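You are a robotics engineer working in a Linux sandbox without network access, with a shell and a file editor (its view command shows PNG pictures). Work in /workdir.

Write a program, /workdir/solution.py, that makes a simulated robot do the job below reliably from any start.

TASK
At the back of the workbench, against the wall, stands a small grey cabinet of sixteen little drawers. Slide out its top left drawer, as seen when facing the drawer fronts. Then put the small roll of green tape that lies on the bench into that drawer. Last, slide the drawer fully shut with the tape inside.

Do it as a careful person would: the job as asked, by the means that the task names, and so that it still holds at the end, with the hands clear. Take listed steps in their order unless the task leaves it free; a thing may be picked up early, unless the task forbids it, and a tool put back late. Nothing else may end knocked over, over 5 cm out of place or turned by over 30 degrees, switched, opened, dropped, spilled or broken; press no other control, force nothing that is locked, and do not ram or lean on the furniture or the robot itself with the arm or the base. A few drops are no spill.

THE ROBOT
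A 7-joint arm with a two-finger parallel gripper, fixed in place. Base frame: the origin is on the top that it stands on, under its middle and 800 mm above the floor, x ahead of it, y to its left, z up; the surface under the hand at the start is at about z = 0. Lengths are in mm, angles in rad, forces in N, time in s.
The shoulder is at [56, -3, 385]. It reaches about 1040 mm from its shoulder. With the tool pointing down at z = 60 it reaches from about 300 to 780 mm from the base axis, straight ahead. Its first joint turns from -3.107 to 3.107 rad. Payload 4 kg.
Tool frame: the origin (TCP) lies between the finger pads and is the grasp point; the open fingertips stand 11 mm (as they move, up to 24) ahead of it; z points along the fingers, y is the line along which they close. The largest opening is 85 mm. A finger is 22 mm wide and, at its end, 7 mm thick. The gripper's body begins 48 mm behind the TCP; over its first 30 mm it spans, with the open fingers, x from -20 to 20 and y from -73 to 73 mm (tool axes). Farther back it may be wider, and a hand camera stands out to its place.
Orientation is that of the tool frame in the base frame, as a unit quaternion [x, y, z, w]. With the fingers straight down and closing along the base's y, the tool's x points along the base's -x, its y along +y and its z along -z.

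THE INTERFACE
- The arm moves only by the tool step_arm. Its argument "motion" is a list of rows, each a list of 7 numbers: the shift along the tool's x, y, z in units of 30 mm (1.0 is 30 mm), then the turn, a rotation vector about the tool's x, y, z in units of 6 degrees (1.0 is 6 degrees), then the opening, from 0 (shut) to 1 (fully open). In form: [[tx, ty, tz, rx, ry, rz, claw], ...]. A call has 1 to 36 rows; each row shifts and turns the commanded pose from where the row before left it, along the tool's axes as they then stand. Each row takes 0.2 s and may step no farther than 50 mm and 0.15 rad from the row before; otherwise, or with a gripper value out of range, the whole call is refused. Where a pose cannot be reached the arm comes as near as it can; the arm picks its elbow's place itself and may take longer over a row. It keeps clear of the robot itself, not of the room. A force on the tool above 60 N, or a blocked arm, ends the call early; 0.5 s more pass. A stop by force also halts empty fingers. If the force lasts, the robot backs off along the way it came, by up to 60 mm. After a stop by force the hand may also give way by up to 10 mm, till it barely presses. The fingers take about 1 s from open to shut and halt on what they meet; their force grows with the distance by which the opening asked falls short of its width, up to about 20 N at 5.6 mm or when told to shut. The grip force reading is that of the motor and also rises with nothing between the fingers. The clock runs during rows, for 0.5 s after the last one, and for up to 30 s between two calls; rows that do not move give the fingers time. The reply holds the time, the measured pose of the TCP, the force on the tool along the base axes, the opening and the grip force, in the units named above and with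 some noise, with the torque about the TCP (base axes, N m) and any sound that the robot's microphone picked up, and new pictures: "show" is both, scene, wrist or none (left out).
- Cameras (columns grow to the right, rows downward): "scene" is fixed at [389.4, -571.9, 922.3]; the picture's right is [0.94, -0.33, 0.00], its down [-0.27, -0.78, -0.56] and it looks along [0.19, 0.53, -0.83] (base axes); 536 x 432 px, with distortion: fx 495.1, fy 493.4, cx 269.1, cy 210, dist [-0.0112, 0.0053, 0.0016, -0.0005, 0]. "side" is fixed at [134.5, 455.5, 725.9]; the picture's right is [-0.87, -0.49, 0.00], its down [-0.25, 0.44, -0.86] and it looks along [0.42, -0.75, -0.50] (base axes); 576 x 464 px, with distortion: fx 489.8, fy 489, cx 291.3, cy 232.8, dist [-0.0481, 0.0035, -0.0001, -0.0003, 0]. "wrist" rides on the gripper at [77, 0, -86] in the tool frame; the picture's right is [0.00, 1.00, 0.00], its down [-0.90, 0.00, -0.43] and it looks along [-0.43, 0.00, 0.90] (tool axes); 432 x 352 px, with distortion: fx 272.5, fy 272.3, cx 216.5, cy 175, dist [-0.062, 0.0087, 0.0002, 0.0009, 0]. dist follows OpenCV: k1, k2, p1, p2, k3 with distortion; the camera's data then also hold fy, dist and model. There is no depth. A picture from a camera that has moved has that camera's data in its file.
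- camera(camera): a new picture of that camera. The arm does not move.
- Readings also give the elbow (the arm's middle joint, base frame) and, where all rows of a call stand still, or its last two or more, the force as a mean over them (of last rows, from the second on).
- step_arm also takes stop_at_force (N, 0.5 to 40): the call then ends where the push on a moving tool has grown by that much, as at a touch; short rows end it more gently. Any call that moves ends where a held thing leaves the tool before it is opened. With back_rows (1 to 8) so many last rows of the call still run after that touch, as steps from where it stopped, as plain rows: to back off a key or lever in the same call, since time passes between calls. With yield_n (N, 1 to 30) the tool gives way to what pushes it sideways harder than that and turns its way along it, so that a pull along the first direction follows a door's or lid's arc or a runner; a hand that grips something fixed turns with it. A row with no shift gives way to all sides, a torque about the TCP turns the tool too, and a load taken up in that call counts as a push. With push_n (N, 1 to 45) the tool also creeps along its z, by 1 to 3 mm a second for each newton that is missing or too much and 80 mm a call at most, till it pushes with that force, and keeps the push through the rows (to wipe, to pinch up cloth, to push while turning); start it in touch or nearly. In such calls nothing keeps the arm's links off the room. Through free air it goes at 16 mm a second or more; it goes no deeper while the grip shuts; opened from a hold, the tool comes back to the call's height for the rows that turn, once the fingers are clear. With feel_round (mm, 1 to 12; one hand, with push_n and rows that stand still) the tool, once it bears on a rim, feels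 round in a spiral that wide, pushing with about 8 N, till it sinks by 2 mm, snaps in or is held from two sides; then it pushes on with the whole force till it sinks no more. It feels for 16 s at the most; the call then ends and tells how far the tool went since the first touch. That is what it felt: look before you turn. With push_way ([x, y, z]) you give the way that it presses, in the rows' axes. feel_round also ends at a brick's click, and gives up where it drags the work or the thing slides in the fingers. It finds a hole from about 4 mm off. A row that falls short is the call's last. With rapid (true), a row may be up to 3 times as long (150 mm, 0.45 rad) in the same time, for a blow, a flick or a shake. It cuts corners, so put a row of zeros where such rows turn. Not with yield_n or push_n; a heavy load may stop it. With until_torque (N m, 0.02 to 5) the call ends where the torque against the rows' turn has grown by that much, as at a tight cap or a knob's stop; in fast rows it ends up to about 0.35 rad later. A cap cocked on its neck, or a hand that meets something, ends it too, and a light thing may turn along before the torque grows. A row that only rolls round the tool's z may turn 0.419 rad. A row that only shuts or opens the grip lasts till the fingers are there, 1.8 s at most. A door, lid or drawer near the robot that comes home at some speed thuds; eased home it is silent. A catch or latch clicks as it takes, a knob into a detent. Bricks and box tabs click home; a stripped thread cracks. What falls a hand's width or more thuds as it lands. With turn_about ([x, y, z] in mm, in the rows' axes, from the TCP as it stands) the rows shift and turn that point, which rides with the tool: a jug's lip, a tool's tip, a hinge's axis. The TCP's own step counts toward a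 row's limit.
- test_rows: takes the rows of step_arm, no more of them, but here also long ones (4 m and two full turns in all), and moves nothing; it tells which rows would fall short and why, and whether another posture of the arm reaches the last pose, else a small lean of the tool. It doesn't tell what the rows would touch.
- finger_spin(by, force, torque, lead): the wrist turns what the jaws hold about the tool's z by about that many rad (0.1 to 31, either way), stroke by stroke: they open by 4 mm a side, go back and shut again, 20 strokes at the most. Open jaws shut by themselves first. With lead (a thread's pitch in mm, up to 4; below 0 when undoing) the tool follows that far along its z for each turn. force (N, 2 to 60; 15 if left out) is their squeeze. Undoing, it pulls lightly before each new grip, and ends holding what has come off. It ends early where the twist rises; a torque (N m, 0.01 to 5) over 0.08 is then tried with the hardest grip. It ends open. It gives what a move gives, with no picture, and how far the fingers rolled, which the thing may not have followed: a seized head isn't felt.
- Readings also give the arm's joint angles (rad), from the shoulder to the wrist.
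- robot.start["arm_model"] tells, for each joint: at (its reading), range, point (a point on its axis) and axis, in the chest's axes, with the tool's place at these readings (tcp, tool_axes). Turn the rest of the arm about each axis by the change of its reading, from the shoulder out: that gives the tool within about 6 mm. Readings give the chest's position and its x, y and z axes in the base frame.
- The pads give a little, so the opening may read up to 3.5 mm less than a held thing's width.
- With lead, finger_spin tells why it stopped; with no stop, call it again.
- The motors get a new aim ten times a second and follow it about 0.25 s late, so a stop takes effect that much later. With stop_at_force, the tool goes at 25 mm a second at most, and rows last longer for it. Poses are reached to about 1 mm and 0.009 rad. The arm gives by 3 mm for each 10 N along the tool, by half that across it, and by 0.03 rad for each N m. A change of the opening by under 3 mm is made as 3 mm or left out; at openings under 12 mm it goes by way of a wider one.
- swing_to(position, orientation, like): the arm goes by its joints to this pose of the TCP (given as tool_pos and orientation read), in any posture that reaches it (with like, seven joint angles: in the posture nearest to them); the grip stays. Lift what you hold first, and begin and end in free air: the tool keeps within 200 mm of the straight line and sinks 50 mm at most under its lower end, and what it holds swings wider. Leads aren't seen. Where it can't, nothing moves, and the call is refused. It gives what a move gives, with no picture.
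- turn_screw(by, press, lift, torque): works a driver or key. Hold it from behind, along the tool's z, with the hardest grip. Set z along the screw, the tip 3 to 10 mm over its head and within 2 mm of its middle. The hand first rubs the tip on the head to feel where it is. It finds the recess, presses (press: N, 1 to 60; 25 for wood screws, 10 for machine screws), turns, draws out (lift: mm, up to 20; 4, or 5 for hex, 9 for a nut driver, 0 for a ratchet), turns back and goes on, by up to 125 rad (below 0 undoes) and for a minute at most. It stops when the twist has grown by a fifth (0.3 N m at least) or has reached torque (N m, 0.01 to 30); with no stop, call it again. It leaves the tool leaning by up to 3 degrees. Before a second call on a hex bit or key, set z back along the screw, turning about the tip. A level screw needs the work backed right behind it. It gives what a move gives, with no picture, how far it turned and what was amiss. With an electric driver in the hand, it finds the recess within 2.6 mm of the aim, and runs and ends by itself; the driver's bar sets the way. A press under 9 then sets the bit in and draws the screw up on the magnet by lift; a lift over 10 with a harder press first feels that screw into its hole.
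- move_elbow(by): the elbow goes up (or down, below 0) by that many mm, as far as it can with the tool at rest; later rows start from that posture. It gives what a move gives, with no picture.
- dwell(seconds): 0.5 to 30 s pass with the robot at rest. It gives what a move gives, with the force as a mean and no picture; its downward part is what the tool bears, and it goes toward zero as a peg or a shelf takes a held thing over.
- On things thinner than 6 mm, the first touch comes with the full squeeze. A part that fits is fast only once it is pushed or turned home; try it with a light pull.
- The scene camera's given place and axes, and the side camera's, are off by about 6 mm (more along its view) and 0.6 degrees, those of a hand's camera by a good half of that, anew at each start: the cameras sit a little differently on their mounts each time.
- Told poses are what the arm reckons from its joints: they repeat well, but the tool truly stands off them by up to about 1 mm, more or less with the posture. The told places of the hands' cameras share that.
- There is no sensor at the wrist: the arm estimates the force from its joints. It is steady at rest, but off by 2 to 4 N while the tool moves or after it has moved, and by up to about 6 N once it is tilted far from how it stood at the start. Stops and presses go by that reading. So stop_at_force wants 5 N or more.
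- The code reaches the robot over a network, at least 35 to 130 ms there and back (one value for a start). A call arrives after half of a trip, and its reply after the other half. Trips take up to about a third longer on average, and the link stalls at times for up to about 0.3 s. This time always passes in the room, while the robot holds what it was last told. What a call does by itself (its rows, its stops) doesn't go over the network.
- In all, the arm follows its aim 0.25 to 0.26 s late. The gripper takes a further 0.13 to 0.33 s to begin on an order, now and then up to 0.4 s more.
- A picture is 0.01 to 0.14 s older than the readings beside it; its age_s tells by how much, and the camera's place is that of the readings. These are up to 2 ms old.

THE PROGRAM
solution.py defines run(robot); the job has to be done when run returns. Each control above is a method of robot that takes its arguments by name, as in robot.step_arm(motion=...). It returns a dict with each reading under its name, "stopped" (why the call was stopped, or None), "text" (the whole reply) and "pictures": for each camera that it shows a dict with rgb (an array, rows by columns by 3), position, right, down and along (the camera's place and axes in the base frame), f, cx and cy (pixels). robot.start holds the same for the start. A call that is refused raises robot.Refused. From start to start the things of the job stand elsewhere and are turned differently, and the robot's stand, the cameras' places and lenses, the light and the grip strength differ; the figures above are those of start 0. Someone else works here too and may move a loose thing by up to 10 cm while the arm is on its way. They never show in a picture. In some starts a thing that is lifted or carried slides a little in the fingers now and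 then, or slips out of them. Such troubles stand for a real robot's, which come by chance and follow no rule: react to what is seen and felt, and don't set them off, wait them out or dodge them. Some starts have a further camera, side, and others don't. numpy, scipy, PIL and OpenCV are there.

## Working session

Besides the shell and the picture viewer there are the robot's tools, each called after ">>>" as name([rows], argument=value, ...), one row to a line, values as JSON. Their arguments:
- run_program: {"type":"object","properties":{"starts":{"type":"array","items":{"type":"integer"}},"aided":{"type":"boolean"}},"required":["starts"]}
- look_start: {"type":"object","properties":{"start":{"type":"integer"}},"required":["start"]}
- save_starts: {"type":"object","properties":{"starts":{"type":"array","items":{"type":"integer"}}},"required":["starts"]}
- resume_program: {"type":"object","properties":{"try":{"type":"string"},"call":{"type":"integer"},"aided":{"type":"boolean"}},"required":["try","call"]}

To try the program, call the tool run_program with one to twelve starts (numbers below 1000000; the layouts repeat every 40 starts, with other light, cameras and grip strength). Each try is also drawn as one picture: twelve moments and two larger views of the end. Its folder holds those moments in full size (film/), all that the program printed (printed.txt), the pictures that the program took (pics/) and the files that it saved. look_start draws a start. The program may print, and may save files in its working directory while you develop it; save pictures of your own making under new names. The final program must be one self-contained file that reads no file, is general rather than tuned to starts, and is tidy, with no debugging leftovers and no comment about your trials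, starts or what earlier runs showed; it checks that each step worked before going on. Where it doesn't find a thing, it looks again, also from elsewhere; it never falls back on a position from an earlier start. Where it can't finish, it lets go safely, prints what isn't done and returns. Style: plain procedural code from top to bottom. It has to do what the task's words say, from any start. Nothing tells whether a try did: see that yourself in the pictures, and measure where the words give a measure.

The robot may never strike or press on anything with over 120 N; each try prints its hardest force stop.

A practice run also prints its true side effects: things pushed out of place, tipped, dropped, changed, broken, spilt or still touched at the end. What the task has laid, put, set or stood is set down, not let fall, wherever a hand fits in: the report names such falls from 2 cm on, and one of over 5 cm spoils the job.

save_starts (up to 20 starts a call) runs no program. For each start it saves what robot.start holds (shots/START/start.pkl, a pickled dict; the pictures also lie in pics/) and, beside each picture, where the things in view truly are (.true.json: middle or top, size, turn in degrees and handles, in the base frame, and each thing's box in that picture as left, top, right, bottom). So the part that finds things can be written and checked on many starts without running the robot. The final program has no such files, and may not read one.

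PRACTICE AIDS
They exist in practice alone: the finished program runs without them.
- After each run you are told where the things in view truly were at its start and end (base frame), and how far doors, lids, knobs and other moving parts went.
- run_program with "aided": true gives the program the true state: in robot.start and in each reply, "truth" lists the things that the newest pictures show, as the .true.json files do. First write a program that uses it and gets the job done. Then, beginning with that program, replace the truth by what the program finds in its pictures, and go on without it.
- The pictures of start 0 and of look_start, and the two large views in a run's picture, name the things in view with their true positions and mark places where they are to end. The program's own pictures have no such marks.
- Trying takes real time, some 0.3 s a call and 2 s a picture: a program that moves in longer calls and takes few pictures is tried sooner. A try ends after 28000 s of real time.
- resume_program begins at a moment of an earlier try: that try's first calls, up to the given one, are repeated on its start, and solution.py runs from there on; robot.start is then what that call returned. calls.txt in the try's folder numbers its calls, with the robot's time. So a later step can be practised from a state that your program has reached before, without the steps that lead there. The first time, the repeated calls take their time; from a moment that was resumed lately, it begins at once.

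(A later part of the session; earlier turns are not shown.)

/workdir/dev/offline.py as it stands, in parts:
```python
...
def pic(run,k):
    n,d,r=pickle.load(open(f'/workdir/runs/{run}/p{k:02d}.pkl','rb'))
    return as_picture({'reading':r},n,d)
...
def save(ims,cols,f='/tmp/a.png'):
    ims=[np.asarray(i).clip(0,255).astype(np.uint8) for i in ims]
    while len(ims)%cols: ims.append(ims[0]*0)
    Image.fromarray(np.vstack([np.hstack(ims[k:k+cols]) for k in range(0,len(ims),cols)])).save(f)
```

```bash
cd /workdir && for r in 46 11 9; do echo == $r; grep -B2 -E "^survey|REFUSED|stopped" runs/007_start$r/log.txt | grep -v -E "picture|^--" | sed -E 's/ F \[[^]]*\] g [0-9.]+//' | paste - - | cut -c1-200; done; python3 - <<'E'
exec(open('/workdir/dev/offline.py').read())
ims=[]
for r in ('007_start46','007_start11','007_start9'):
    n=len(glob.glob(f'/workdir/runs/{r}/p*.pkl'))
    a=[cv2.resize(pic(r,k)['rgb'][::-1,::-1],None,fx=.45,fy=.45,interpolation=cv2.INTER_AREA) for k in range(1,n+1)]
    ims+=a+[a[0]*0]*(10-n)
save(ims,10)
E
```

```text
== 46
  2 swing  t 9.9 [218.3, 300.9, 485.7] [ 0.48  0.11  0.01  1.74 -0.67  1.58 -1.13] 	survey 0.15 [-659.86  156.33    0.  ] [-0.83 -1.55  6.91]
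  4 swing  t 14.8 [362.5, 155.2, 485.5] [-0.12  0.11  0.01  1.74 -0.67  1.59 -1.13] 	survey 0.72 [227.03 440.     0.  ] [-0.8  -1.64  7.06]
  7 swing  t 22.0 [17.0, 337.8, 485.5] [ 1.09  0.11 -0.01  1.73 -0.67  1.58 -1.14] 	survey 0.22 [-616.27  183.75    0.  ] [-0.76 -1.65  6.95]
  10 swing  t 30.6 [397.1, -46.4, 485.6] [-0.71  0.11  0.04  1.73 -0.68  1.59 -1.13] 	survey 0.81 [226.54 435.3    0.  ] [-0.79 -1.66  6.94]
  13 swing  t 42.3 [-264.4, -201.0, 477.3] [-1.82  0.02  0.27  1.81  0.66  1.29  1.5 ] 	survey 0.15 [-415.   -144.69    0.  ] [ 0.28 -2.05  5.67]
  15 swing  t 53.3 [310.3, -231.0, 485.4] [-1.27  0.11  0.09  1.74 -0.68  1.59 -1.12] 	survey 0.37 [220.89 425.04   0.  ] [-0.83 -1.63  7.01]
  17 swing  t 67.5 [-257.3, -296.9, 463.1] [-2.21 -0.04  0.04  1.84  0.27  0.87  2.6 ] 	survey 0.19 [-680.   -510.31    0.  ] [-0.78 -1.62  7.11]
  19 swing  t 81.7 [132.2, -332.6, 485.4] [-1.87  0.11  0.1   1.74 -0.68  1.59 -1.12] 	survey 0.17 [ 365.   -562.19    0.  ] [-0.82 -1.61  7.06]
  21 swing  t 88.0 [-164.9, -357.2, 466.1] [-2.45 -0.03 -0.04  1.84 -0.47  0.98 -2.14] 	survey 0.13 [  41.09 -615.      0.  ] [-0.75 -1.62  7.08]
  23 swing  t 94.2 [-75.5, -323.5, 483.7] [-2.5   0.09  0.07  1.76 -0.69  1.52 -1.2 ] 	survey 0.23 [ 290. -550.    0.] [-0.71 -1.57  7.16]
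== 11
  3 swing  t 8.8 [186.8, -315.9, 486.1] [-1.71  0.11  0.09  1.74 -0.68  1.59 -1.12] 	survey 0.76 [ 886.09 -270.91    0.  ] [2.32 1.32 1.81]
  5 swing  t 13.6 [-16.8, -331.3, 485.4] [-2.3   0.11  0.11  1.74 -0.68  1.59 -1.12] 	survey 0.6 [ 893.94 -271.68    0.  ] [2.24 1.15 1.7 ]
  8 swing  t 20.7 [346.3, -184.2, 486.0] [-1.2   0.11 -0.03  1.73 -0.67  1.58 -1.14] 	survey 0.15 [ 927.21 -157.47    0.  ] [2.31 1.27 1.6 ]
  11 swing  t 29.1 [-111.9, -348.5, 475.3] [-1.95 -0.01  0.57  1.83 -0.65  1.25 -1.57] 	survey 0.18 [ 123.07 -916.62    0.  ] [2.36 1.2  1.59]
  14 swing  t 38.0 [400.6, 12.2, 486.0] [-0.59  0.11 -0.03  1.73 -0.67  1.58 -1.14] 	survey 0.12 [-12.83 395.15   0.  ] [2.25 1.23 1.64]
  16 swing  t 43.0 [331.5, 204.9, 485.8] [-0.02  0.11 -0.07  1.73 -0.66  1.58 -1.15] 	survey 0.19 [-93.9  349.31   0.  ] [ 6.39  3.83 -4.22]
  20 swing  t 57.0 [-271.2, -251.5, 467.8] [-2.05 -0.03  0.12  1.85  0.53  1.02  2.01] 	survey 0.13 [-638.59 -131.46    0.  ] [-2.95 -2.29 10.08]
  24 swing  t 71.1 [164.4, 323.7, 485.9] [ 0.55  0.11 -0.11  1.73 -0.66  1.57 -1.14] 	survey 0.18 [-582.87  893.58    0.  ] [ 6.86  3.98 -4.67]
  26 swing  t 76.4 [-67.9, 315.1, 485.7] [ 1.28  0.11 -0.09  1.73 -0.66  1.57 -1.15] 	survey 0.14 [-470.03  404.39    0.  ] [-1.9  -1.16  8.01]
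== 9
  3 swing  t 11.1 [302.5, 238.2, 485.3] [ 0.19  0.11  0.02  1.74 -0.67  1.58 -1.13] 	survey 0.68 [127.94 736.05   0.  ] [-6.06 -0.81  4.11]
  5 swing  t 15.8 [395.6, 55.8, 485.2] [-0.43  0.11  0.01  1.74 -0.67  1.58 -1.13] 	survey 0.71 [127.94 736.05   0.  ] [-6.01 -0.78  4.04]
  8 swing  t 22.8 [121.7, 334.3, 485.5] [ 0.74  0.11 -0.05  1.74 -0.67  1.58 -1.14] 	survey 0.12 [-377.64  138.55    0.  ] [-6.   -0.68  4.09]
  11 swing  t 31.2 [367.1, -146.7, 486.1] [-0.98  0.11  0.09  1.74 -0.68  1.59 -1.12] 	survey 0.24 [133.44 722.9    0.  ] [-5.93 -0.81  4.21]
  15 swing  t 42.1 [-81.4, 309.3, 485.5] [ 1.3   0.11 -0.1   1.73 -0.66  1.57 -1.15] 	survey 0.19 [-388.27  -35.64    0.  ] [-5.98 -0.77  4.07]
  19 swing  t 54.6 [226.6, -296.7, 485.8] [-1.58  0.11  0.1   1.74 -0.68  1.6  -1.12] 	survey 0.19 [802.45  -2.41   0.  ] [-5.9  -0.66  4.21]
  21 swing  t 66.8 [-271.6, -244.7, 469.5] [-2.1  -0.02  0.05  1.84  0.56  1.06  1.92] 	survey 0.14 [-655.61 -464.46    0.  ] [-6.04 -0.81  4.12]
23 swing_to REFUSED it found no way there; nothing moved	  24 swing  t 80.3 [-106.5, -346.3, 476.4] [-2.13  0.01  0.4   1.82 -0.67  1.29 -1.51] 
survey 0.16 [  47.79 -478.4     0.  ] [-5.92 -0.67  4.13]	
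```

View /tmp/a.png

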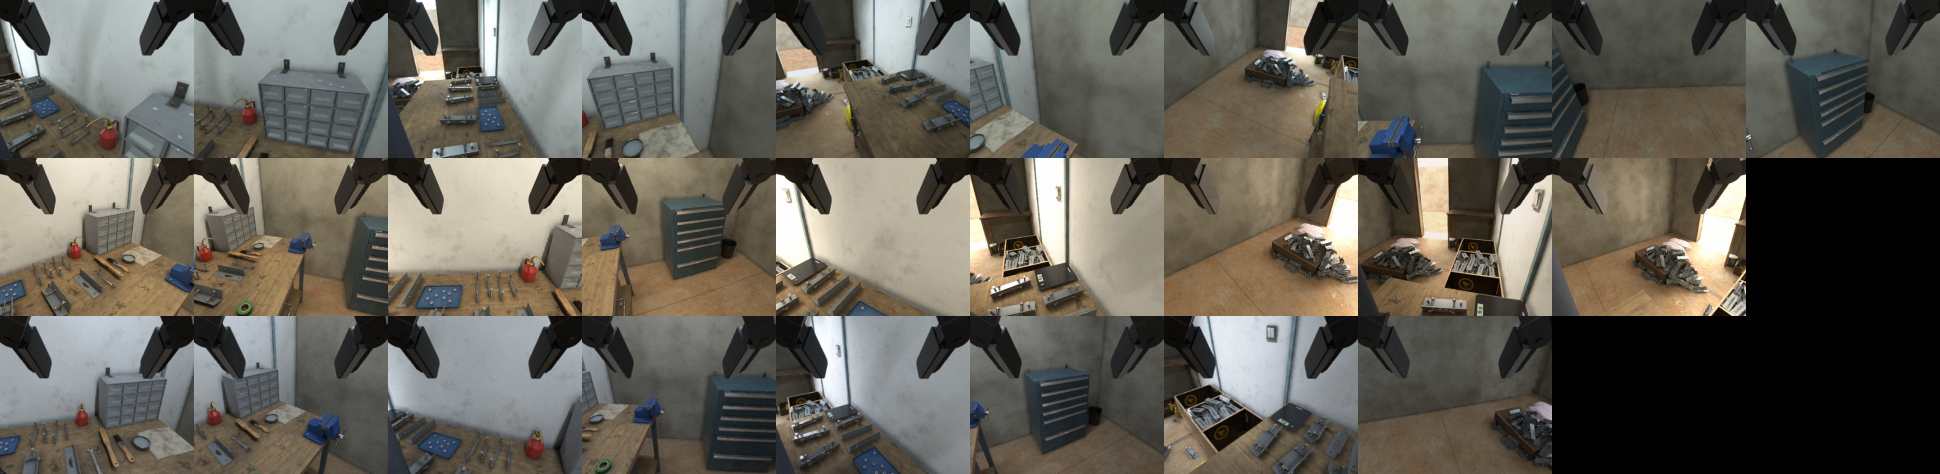

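```bash
cd /workdir && cat src/*.py dev/log.py > solution.py
```

```text
(no output)
```

>>> run_program(starts=[6,8,9,14])

```text
start 6: the program ran to its end; ended at 124 s after 52 calls; force stops 0; side effects: none; picture: runs/008_start6/film.png
truly, at the start (base frame, mm): top left small parts cabinet drawer middle [224.0, 514.0, 248.0], slid to 0.0 (shut 0.0, open 125.0); insulating tape middle [-169.0, -74.0, 10.0], turned 47.0 degrees; top second small parts cabinet drawer middle [321.0, 514.0, 248.0], slid to 0.0 (shut 0.0, open 125.0); top third small parts cabinet drawer middle [418.0, 514.0, 248.0], slid to 0.0 (shut 0.0, open 125.0); second left small parts cabinet drawer middle [224.0, 514.0, 175.0], slid to 0.0 (shut 0.0, open 125.0); second second small parts cabinet drawer middle [321.0, 514.0, 175.0], slid to 0.0 (shut 0.0, open 125.0); second third small parts cabinet drawer middle [418.0, 514.0, 175.0], slid to 0.0 (shut 0.0, open 125.0); top right small parts cabinet drawer middle [515.0, 514.0, 248.0], slid to 0.0 (shut 0.0, open 125.0)
truly, at the end (base frame, mm): top left small parts cabinet drawer middle [224.0, 514.0, 248.0], slid to -0.0 (shut 0.0, open 125.0); insulating tape middle [224.0, 527.0, 240.0], turned 109.0 degrees; paint brush middle [210.0, 270.0, 8.0], turned 92.0 degrees; tin of touch-up primer middle [310.0, 260.0, 14.0], turned 90.0 degrees; wire brush middle [130.0, 290.0, 20.0], turned 87.0 degrees; second left small parts cabinet drawer middle [224.0, 514.0, 175.0], slid to 0.0 (shut 0.0, open 125.0); top second small parts cabinet drawer middle [321.0, 514.0, 248.0], slid to 0.0 (shut 0.0, open 125.0); second second small parts cabinet drawer middle [321.0, 514.0, 175.0], slid to 0.0 (shut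 0.0, open 125.0); third left small parts cabinet drawer middle [224.0, 514.0, 102.0], slid to 0.0 (shut 0.0, open 125.0); 13 mm spanner middle [50.0, 230.0, 4.0], turned 94.0 degrees; third second small parts cabinet drawer middle [321.0, 514.0, 102.0], slid to 0.0 (shut 0.0, open 125.0); top third small parts cabinet drawer middle [418.0, 514.0, 248.0], slid to 0.0 (shut 0.0, open 125.0); second third small parts cabinet drawer middle [418.0, 514.0, 175.0], slid to 0.0 (shut 0.0, open 125.0); cotton rag middle [456.0, 252.0, 1.0], its own corners [[575.0, 146.0, 1.0], [581.0, 345.0, 1.0], [343.0, 352.0, 1.0], [337.0, 155.0, 2.0]], 100% lying open; bottom left small parts cabinet drawer middle [224.0, 514.0, 29.0], slid to 0.0 (shut 0.0, open 125.0); third third small parts cabinet drawer middle [418.0, 514.0, 102.0], slid to 0.0 (shut 0.0, open 125.0)
truly, parts that move: top left small parts cabinet drawer slides from 0 (shut) to 125 (open) mm: 0 at the start, 0 to 124.8 on the way, -0 at the end; top second small parts cabinet drawer slides from 0 (shut) to 125 (open) mm: 0 at the start, 0 to 0 on the way, 0 at the end; top third small parts cabinet drawer slides from 0 (shut) to 125 (open) mm: 0 at the start, 0 to 0 on the way, 0 at the end; second left small parts cabinet drawer slides from 0 (shut) to 125 (open) mm: 0 at the start, 0 to 0 on the way, 0 at the end; second second small parts cabinet drawer slides from 0 (shut) to 125 (open) mm: 0 at the start, 0 to 0 on the way, 0 at the end; second third small parts cabinet drawer slides from 0 (shut) to 125 (open) mm: 0 at the start, 0 to 0 on the way, 0 at the end; top right small parts cabinet drawer slides from 0 (shut) to 125 (open) mm: 0 at the start, 0 to 0 on the way, 0 at the end; second right small parts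 cabinet drawer slides from 0 (shut) to 125 (open) mm: 0 at the start, 0 to 0 on the way, 0 at the end
Done: the tape lies in the top left drawer, and the drawer is shut.

start 8: the program ran to its end; ended at 110 s after 49 calls; force stops 0; side effects: none; picture: runs/008_start8/film.png
truly, at the start (base frame, mm): top left small parts cabinet drawer middle [514.0, -624.0, 248.0], slid to 0.0 (shut 0.0, open 125.0); insulating tape middle [3.0, -267.0, 10.0], turned -49.0 degrees; top left small parts cabinet drawer inside top [516.0, -624.0, 231.0], turned -90.0 degrees
truly, at the end (base frame, mm): top left small parts cabinet drawer middle [514.0, -624.0, 248.0], slid to -0.0 (shut 0.0, open 125.0); insulating tape middle [525.0, -623.0, 240.0], turned -131.0 degrees; top left small parts cabinet drawer inside top [516.0, -624.0, 231.0], turned -90.0 degrees; paint brush middle [270.0, -610.0, 8.0], turned 2.0 degrees; wire brush middle [290.0, -530.0, 20.0], turned -3.0 degrees; tin of touch-up primer middle [260.0, -710.0, 14.0], turned 0.0 degrees; second left small parts cabinet drawer middle [514.0, -624.0, 175.0], slid to 0.0 (shut 0.0, open 125.0); top second small parts cabinet drawer middle [514.0, -721.0, 248.0], slid to 0.0 (shut 0.0, open 125.0); second second small parts cabinet drawer middle [514.0, -721.0, 175.0], slid to 0.0 (shut 0.0, open 125.0); 13 mm spanner middle [230.0, -450.0, 4.0], turned 4.0 degrees; third left small parts cabinet drawer middle [514.0, -624.0, 102.0], slid to 0.0 (shut 0.0, open 125.0); third second small parts cabinet drawer middle [514.0, -721.0, 102.0], slid to 0.0 (shut 0.0, open 125.0); top third small parts cabinet drawer middle [514.0, -818.0, 248.0], slid to 0.0 (shut 0.0, open 125.0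); second third small parts cabinet drawer middle [514.0, -818.0, 175.0], slid to 0.0 (shut 0.0, open 125.0); cotton rag middle [252.0, -856.0, 1.0], its own corners [[146.0, -975.0, 1.0], [345.0, -981.0, 1.0], [352.0, -743.0, 1.0], [155.0, -737.0, 2.0]], 100% lying open; bottom left small parts cabinet drawer middle [514.0, -624.0, 29.0], slid to 0.0 (shut 0.0, open 125.0)
truly, parts that move: top left small parts cabinet drawer slides from 0 (shut) to 125 (open) mm: 0 at the start, 0 to 124.8 on the way, -0 at the end; top second small parts cabinet drawer slides from 0 (shut) to 125 (open) mm: 0 at the start, 0 to 0 on the way, 0 at the end; second left small parts cabinet drawer slides from 0 (shut) to 125 (open) mm: 0 at the start, 0 to 0 on the way, 0 at the end; second second small parts cabinet drawer slides from 0 (shut) to 125 (open) mm: 0 at the start, 0 to 0 on the way, 0 at the end; top third small parts cabinet drawer slides from 0 (shut) to 125 (open) mm: 0 at the start, 0 to 0 on the way, 0 at the end; third left small parts cabinet drawer slides from 0 (shut) to 125 (open) mm: 0 at the start, 0 to 0 on the way, 0 at the end; second third small parts cabinet drawer slides from 0 (shut) to 125 (open) mm: 0 at the start, 0 to 0 on the way, 0 at the end; third second small parts cabinet drawer slides from 0 (shut) to 125 (open) mm: 0 at the start, 0 to 0 on the way, 0 at the end
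Done: the tape lies in the top left drawer, and the drawer is shut.

start 9: the program ran to its end; ended at 117 s after 49 calls; force stops 0; side effects: none; picture: runs/008_start9/film.png
truly, at the start (base frame, mm): top left small parts cabinet drawer middle [78.0, 805.0, 248.0], slid to 0.0 (shut 0.0, open 125.0); insulating tape middle [277.0, 255.0, 10.0], turned 7.0 degrees; top left small parts cabinet drawer inside top [77.0, 806.0, 231.0], turned 45.0 degrees; M8 nut middle [8.0, 257.0, 57.0], turned 139.0 degrees; M8 nut middle [-100.0, 351.0, 57.0], turned 139.0 degrees; M8 nut middle [-93.0, 467.0, 59.0], turned 131.0 degrees
truly, at the end (base frame, mm): top left small parts cabinet drawer middle [78.0, 805.0, 248.0], slid to -0.0 (shut 0.0, open 125.0); insulating tape middle [68.0, 814.0, 240.0], turned -90.0 degrees; top left small parts cabinet drawer inside top [77.0, 806.0, 231.0], turned 45.0 degrees; paint brush middle [240.0, 622.0, 8.0], turned 137.0 degrees; wire brush middle [170.0, 580.0, 20.0], turned 132.0 degrees; tin of touch-up primer middle [318.0, 686.0, 14.0], turned 135.0 degrees; second left small parts cabinet drawer middle [78.0, 805.0, 175.0], slid to 0.0 (shut 0.0, open 125.0); top second small parts cabinet drawer middle [147.0, 874.0, 248.0], slid to 0.0 (shut 0.0, open 125.0); second second small parts cabinet drawer middle [147.0, 874.0, 175.0], slid to 0.0 (shut 0.0, open 125.0); 13 mm spanner middle [155.0, 481.0, 4.0], turned 139.0 degrees; third left small parts cabinet drawer middle [78.0, 805.0, 102.0], slid to 0.0 (shut 0.0, open 125.0); third second small parts cabinet drawer middle [147.0, 874.0, 102.0], slid to 0.0 (shut 0.0, open 125.0); top third small parts cabinet drawer middle [215.0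, 942.0, 248.0], slid to 0.0 (shut 0.0, open 125.0); second third small parts cabinet drawer middle [215.0, 942.0, 175.0], slid to 0.0 (shut 0.0, open 125.0); cotton rag middle [427.0, 783.0, 1.0], its own corners [[586.0, 793.0, 1.0], [450.0, 938.0, 1.0], [277.0, 774.0, 1.0], [411.0, 631.0, 2.0]], 100% lying open; bottom left small parts cabinet drawer middle [78.0, 805.0, 29.0], slid to 0.0 (shut 0.0, open 125.0)
truly, parts that move: top left small parts cabinet drawer slides from 0 (shut) to 125 (open) mm: 0 at the start, 0 to 124.8 on the way, -0 at the end; top second small parts cabinet drawer slides from 0 (shut) to 125 (open) mm: 0 at the start, 0 to 0 on the way, 0 at the end; second left small parts cabinet drawer slides from 0 (shut) to 125 (open) mm: 0 at the start, 0 to 0 on the way, 0 at the end; second second small parts cabinet drawer slides from 0 (shut) to 125 (open) mm: 0 at the start, 0 to 0 on the way, 0 at the end; top third small parts cabinet drawer slides from 0 (shut) to 125 (open) mm: 0 at the start, 0 to 0 on the way, 0 at the end; second third small parts cabinet drawer slides from 0 (shut) to 125 (open) mm: 0 at the start, 0 to 0 on the way, 0 at the end; third left small parts cabinet drawer slides from 0 (shut) to 125 (open) mm: 0 at the start, 0 to 0 on the way, 0 at the end; third second small parts cabinet drawer slides from 0 (shut) to 125 (open) mm: 0 at the start, 0 to 0 on the way, 0 at the end
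Done: the tape lies in the top left drawer, and the drawer is shut.

start 14: the program ran to its end; ended at 113 s after 50 calls; force stops 0; side effects: none; picture: runs/008_start14/film.png
truly, at the start (base frame, mm): top left small parts cabinet drawer middle [514.0, -524.0, 248.0], slid to 0.0 (shut 0.0, open 125.0); insulating tape middle [64.0, -261.0, 10.0], turned 121.0 degrees; paint brush middle [270.0, -510.0, 8.0], turned 2.0 degrees; vice jaw middle [-115.0, -700.0, 70.0], slid to -0.0 (shut 0.0, open 80.0); 13 mm spanner middle [230.0, -350.0, 4.0], turned 4.0 degrees
truly, at the end (base frame, mm): top left small parts cabinet drawer middle [514.0, -524.0, 248.0], slid to -0.0 (shut 0.0, open 125.0); insulating tape middle [527.0, -523.0, 240.0], turned 29.0 degrees; paint brush middle [270.0, -510.0, 8.0], turned 2.0 degrees; wire brush middle [290.0, -430.0, 20.0], turned -3.0 degrees; tin of touch-up primer middle [260.0, -610.0, 14.0], turned 0.0 degrees; second left small parts cabinet drawer middle [514.0, -524.0, 175.0], slid to 0.0 (shut 0.0, open 125.0); top second small parts cabinet drawer middle [514.0, -621.0, 248.0], slid to 0.0 (shut 0.0, open 125.0); second second small parts cabinet drawer middle [514.0, -621.0, 175.0], slid to 0.0 (shut 0.0, open 125.0); 13 mm spanner middle [230.0, -350.0, 4.0], turned 4.0 degrees; third left small parts cabinet drawer middle [514.0, -524.0, 102.0], slid to 0.0 (shut 0.0, open 125.0); third second small parts cabinet drawer middle [514.0, -621.0, 102.0], slid to 0.0 (shut 0.0, open 125.0); top third small parts cabinet drawer middle [514.0, -718.0, 248.0], slid to 0.0 (shut 0.0, open 125.0); second third small parts cabinet drawer middle [514.0, -718.0, 175.0], slid to 0.0 (shut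 0.0, open 125.0); cotton rag middle [252.0, -756.0, 1.0], its own corners [[146.0, -875.0, 1.0], [345.0, -881.0, 1.0], [352.0, -643.0, 1.0], [155.0, -637.0, 2.0]], 100% lying open; bottom left small parts cabinet drawer middle [514.0, -524.0, 29.0], slid to 0.0 (shut 0.0, open 125.0); scuffed angle middle [249.0, -245.0, 25.0], turned 3.0 degrees
truly, parts that move: top left small parts cabinet drawer slides from 0 (shut) to 125 (open) mm: 0 at the start, 0 to 124.8 on the way, -0 at the end; vice jaw slides from 0 (shut) to 80 (open) mm: -0 at the start, -0 to -0 on the way, -0 at the end; top second small parts cabinet drawer slides from 0 (shut) to 125 (open) mm: 0 at the start, 0 to 0 on the way, 0 at the end; second left small parts cabinet drawer slides from 0 (shut) to 125 (open) mm: 0 at the start, 0 to 0 on the way, 0 at the end; second second small parts cabinet drawer slides from 0 (shut) to 125 (open) mm: 0 at the start, 0 to 0 on the way, 0 at the end; top third small parts cabinet drawer slides from 0 (shut) to 125 (open) mm: 0 at the start, 0 to 0 on the way, 0 at the end; third left small parts cabinet drawer slides from 0 (shut) to 125 (open) mm: 0 at the start, 0 to 0 on the way, 0 at the end; second third small parts cabinet drawer slides from 0 (shut) to 125 (open) mm: 0 at the start, 0 to 0 on the way, 0 at the end
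Done: the tape lies in the top left drawer, and the drawer is shut.
```

```bash
cd /workdir && cat > dev/brief.sh <<'E'
for r in "$@"; do echo "== $r"; grep -v -E "^  [0-9]+ (picture|step_|swing)" runs/$r/log.txt | cut -c1-130; grep -E "REFUSED|heard|stopped" runs/$r/log.txt | grep -v "changed by as much as was asked" | cut -c1-220; done
E
sh dev/brief.sh 008_start8 008_start9 008_start14; cut -c1-150 runs/008_start6/log.txt
```

```text
== 008_start8
survey 0.53 [ 435.   -604.84    0.  ] [-2.05 -0.88  2.4 ]
overview 0.55 1.0 [ 440.1  -621.8    -0.15] 0.07141927503552889
close 1.0 [ 439.38 -623.05   -0.17] -0.10407887089621021 [-1.65 -0.06  2.81] [ 0.65 -0.25 -0.11]
front felt at -0.16
resting 0.97 [   2.2 -265.9    9.5] [ 0. -0.  1.]
resting 0.99 [   3.2 -266.5    9.6] [ 0. -0.  1.]
held 0.99 [  0.9 -22.4  18.9] [ 0.    0.01 -1.  ]
held 0.97 [  1.  -22.3  18.6] [-0.  0. -1.]
down [ 0.1 -0.6 -0.3] [ 8.84 10.41  0.    0.    0.  ] [ -1.   -64.   259.66]
resting 0.96 [ 397.6 -623.6  240.4] [0. 0. 1.]
shut at 0.2
Done: the tape lies in the top left drawer, and the drawer is shut.
  47 step_ 25 t 103.4 [403.1, -622.3, 262.9] F [-0.2, -3.2, 0.1] g 20.5   heard: click
== 008_start9
survey 0.67 [128.72 743.9    0.  ] [-6.01 -0.75  4.09]
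overview 0.67 1.0 [130.44 751.34  -0.16] 134.80791551650833
close 1.0 [130.72 752.14   0.  ] 134.7140278570859 [-5.61 -0.54  4.55] [ 0.1  -0.38 -0.03]
front felt at 0.19
resting 1.0 [276.9 253.9   9.5] [-0.  0.  1.]
resting 1.0 [276.5 255.    9.6] [0. 0. 1.]
held 0.79 [  0.6 -22.   18.9] [ 0.    0.02 -1.  ]
held 0.96 [  0.6 -22.   18.7] [ 0.    0.02 -1.  ]
down [-0.9  0.6  0.4] [  8.15   9.75   4.   -20.     0.  ] [ -2.   -64.   261.34]
resting 1.0 [160.5 722.9 240.4] [-0.  0.  1.]
shut at -0.14
Done: the tape lies in the top left drawer, and the drawer is shut.
== 008_start14
survey 0.73 [ 435.   -513.44    0.  ] [ 0.01  1.69 -0.11]
overview 0.68 1.0 [ 439.26 -523.07    0.08] -0.12981165642854206
close 1.0 [ 439.63 -523.88    0.27] -0.25819099011746943 [0.07 2.22 0.05] [-0.03 -0.06  0.24]
front felt at 0.2
resting 1.0 [  63.5 -260.4    9.5] [ 0. -0.  1.]
resting 0.96 [  64.6 -260.7    9.6] [ 0. -0.  1.]
held 0.86 [ -0.3 -23.8  21.7] [-0.03  0.07 -1.  ]
held 0.97 [  0.8 -22.4  18.2] [-0.  0. -1.]
down [ 0.1 -0.4  0.6] [ 8.62 10.32  0.    0.    0.  ] [ -1.  -64.  258.8]
resting 0.96 [ 398.2 -523.3  240.4] [ 0. -0.  1.]
shut at 0.2
Done: the tape lies in the top left drawer, and the drawer is shut.
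  1 step_  t 0.9 [229.1, 235.6, 484.3] F [2.1, -0.1, -1.4] g 85.1  
  2 swing  t 6.5 [282.4, 199.3, 467.5] F [0.5, 1.3, 0.3] g 85.1 [ 0.59  0.02  0.22  1.71 -0.34  1.55  0.55] 
  3 swing  t 12.0 [371.8, 137.2, 485.8] F [1.5, -0.5, -0.9] g 85.1 [-0.14  0.11  0.06  1.73 -0.67  1.59 -1.13] 
  4 picture 1 wrist
survey 0.64 [226.76 430.3    0.  ] [-1.07 -1.53  5.16]
  5 swing  t 16.5 [336.3, 209.0, 360.5] F [1.3, -0.1, -0.7] g 85.1 [ 0.01  0.14 -0.05  2.12 -0.77  1.09 -1.06] 
  6 picture 2 wrist
overview 0.58 0.97 [225.34 441.88  -0.15] 90.08690781338247
  7 swing  t 26.4 [233.9, 246.1, 263.1] F [1.7, -1.6, -0.1] g 85.1 [-0.19  1.14 -0.03  2.32 -1.07  1.39  1.83] 
  8 picture 3 wrist
close 1.0 [224.84 440.01  -0.37] 90.20596862192583 [-0.89 -1.56  5.32] [-0.21 -0.03  0.2 ]
  9 step_  t 28.5 [233.9, 246.0, 262.8] F [1.9, -1.6, -0.6] g 20.5  
  10 step_  t 30.1 [233.2, 386.6, 262.9] F [2.1, -2.4, -1.3] g 20.5  
  11 step_ 7 t 33.9 [232.5, 413.5, 262.8] F [1.8, -3.0, -1.2] g 20.5  stopped in row 16: the force on the tool changed by as much as was asked; the co
front felt at 0.7
  12 step_ 8 t 34.6 [233.0, 411.5, 262.6] F [1.9, -1.9, -0.7] g 20.5  
  13 step_  t 36.0 [233.4, 411.8, 263.4] F [2.1, -1.2, 1.6] g 2.6  
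  14 step_  t 36.7 [233.4, 411.8, 263.4] F [2.0, -1.1, 1.5] g 2.6  
  15 step_ 40 t 42.1 [233.6, 294.4, 263.3] F [3.2, -0.9, 1.7] g 2.6  
  16 step_ 9 t 43.9 [233.5, 287.0, 263.3] F [0.0, -1.0, -2.2] g 2.6  stopped in row 6: the force on the tool changed by as much as was asked; the comm
  17 step_  t 45.0 [233.5, 286.8, 262.1] F [0.4, -1.5, -3.8] g 20.1  
  18 step_  t 46.2 [232.9, 243.0, 261.5] F [1.7, -1.7, -1.9] g 20.1  
  19 step_  t 47.9 [233.0, 243.1, 262.2] F [1.8, -2.1, -1.4] g 85.1  
  20 picture 4 scene
  21 swing  t 51.9 [342.9, -58.7, 439.8] F [0.2, 0.7, -1.3] g 85.1 [-0.18 -0.05  0.03  1.8   0.    1.39  1.83] 
  22 swing  t 54.6 [209.0, -247.6, 439.7] F [2.2, 0.0, -0.9] g 85.1 [-0.96 -0.05  0.07  1.8   0.    1.39  1.68] 
  23 swing  t 57.4 [-21.2, -277.5, 439.4] F [1.9, 0.8, -0.4] g 85.1 [-1.69 -0.05  0.16  1.8   0.01  1.39  1.53] 
  24 swing  t 60.2 [-198.7, -127.9, 439.7] F [2.2, 0.9, -1.9] g 85.1 [-2.47 -0.06  0.21  1.8   0.01  1.39  1.38] 
  25 swing  t 64.0 [-184.5, -122.6, 159.7] F [2.5, 0.8, -1.6] g 85.1 [-2.68  0.43  0.01  2.39 -0.01  0.32  1.4 ] 
  26 picture 5 wrist
resting 0.99 [-167.9  -73.7    9.5] [ 0. -0.  1.]
  27 step_  t 65.9 [-190.4, -80.7, 63.1] F [2.6, -0.8, -0.4] g 32.3  
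  28 picture 6 wrist
resting 0.85 [-168.2  -74.2    9.5] [-0. -0.  1.]
  29 step_  t 67.1 [-190.7, -81.8, 52.4] F [2.3, 0.8, 0.3] g 32.3  
  30 step_ 8 t 68.8 [-191.3, -82.0, 29.4] F [1.4, 0.2, -0.4] g 32.3  
  31 step_  t 70.2 [-191.7, -82.3, 29.9] F [0.4, -1.1, 2.1] g 17.2  
  32 step_  t 70.9 [-191.6, -82.2, 29.9] F [0.4, -1.0, 2.3] g 17.2  
  33 step_  t 72.8 [-207.4, -86.4, 167.7] F [0.5, -0.4, -3.3] g 16.8  
  34 picture 7 wrist
held 0.94 [  1.3 -22.7  19.1] [ 0.    0.01 -1.  ]
  35 swing  t 77.1 [-30.6, -275.2, 209.4] F [2.0, 0.1, -2.2] g 16.8 [-1.89  0.35  0.01  2.2  -0.    0.68  0.95] 
  36 swing  t 80.2 [231.0, -238.0, 252.7] F [2.2, 0.3, -2.4] g 16.8 [-0.98  0.24 -0.04  2.16  0.01  0.81  0.3 ] 
  37 swing  t 83.4 [349.5, -1.2, 297.0] F [0.8, -0.1, -0.1] g 16.8 [-0.04  0.13 -0.04  2.12  0.01  0.93 -0.31] 
  38 swing  t 86.5 [224.5, 225.3, 341.1] F [1.5, 0.7, -1.1] g 16.8 [ 0.62  0.02 -0.31  2.07  0.01  1.05 -0.94] 
  39 step_  t 88.2 [224.1, 375.9, 339.8] F [2.2, 0.8, -1.0] g 16.8  
  40 picture 8 wrist
held 0.96 [  1.4 -22.3  18.6] [-0. -0. -1.]
  41 step_ 7 t 91.8 [223.9, 375.1, 266.7] F [1.7, -0.5, -2.0] g 16.8  
  42 step_ 7 t 93.7 [224.1, 375.2, 259.8] F [2.2, -0.4, 0.3] g 16.8  stopped in row 7: the force on the tool changed by as much as was asked; the comm
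down [ 0.  -0.1  0.1] [ 8.96 10.15  0.    0.    0.  ] [ -1.   -64.   260.03]
  43 step_  t 94.9 [224.1, 375.2, 259.7] F [2.3, -0.3, 0.0] g 28.4  
  44 step_  t 97.2 [224.4, 375.2, 340.9] F [2.3, 0.6, -1.7] g 28.4  
  45 step_  t 99.0 [224.3, 375.6, 340.5] F [1.6, 0.1, -0.6] g 84.8  
  46 picture 9 wrist
resting 0.92 [225.5 397.8 240.4] [-0.  0.  1.]
  47 step_  t 100.6 [224.3, 224.7, 341.0] F [0.5, 0.5, -1.0] g 84.8  
  48 swing  t 109.3 [233.5, 243.3, 262.4] F [2.5, -2.2, -0.7] g 84.8 [-0.2   1.14 -0.04  2.32 -1.06  1.38  1.83] 
  49 step_  t 111.2 [233.5, 243.3, 262.3] F [2.5, -2.2, -0.8] g 19.5  
  50 step_ 25 t 118.2 [233.7, 400.5, 262.5] F [1.5, -2.1, -1.3] g 19.5   heard: click
  51 step_ 12 t 121.4 [234.0, 413.6, 262.3] F [0.4, -2.5, -1.7] g 19.5  stopped in row 13: the force on the tool changed by as much as was asked; the 
shut at -0.09
  52 step_  t 123.8 [233.1, 243.2, 262.2] F [2.1, -1.6, -2.8] g 19.5  
Done: the tape lies in the top left drawer, and the drawer is shut.
```

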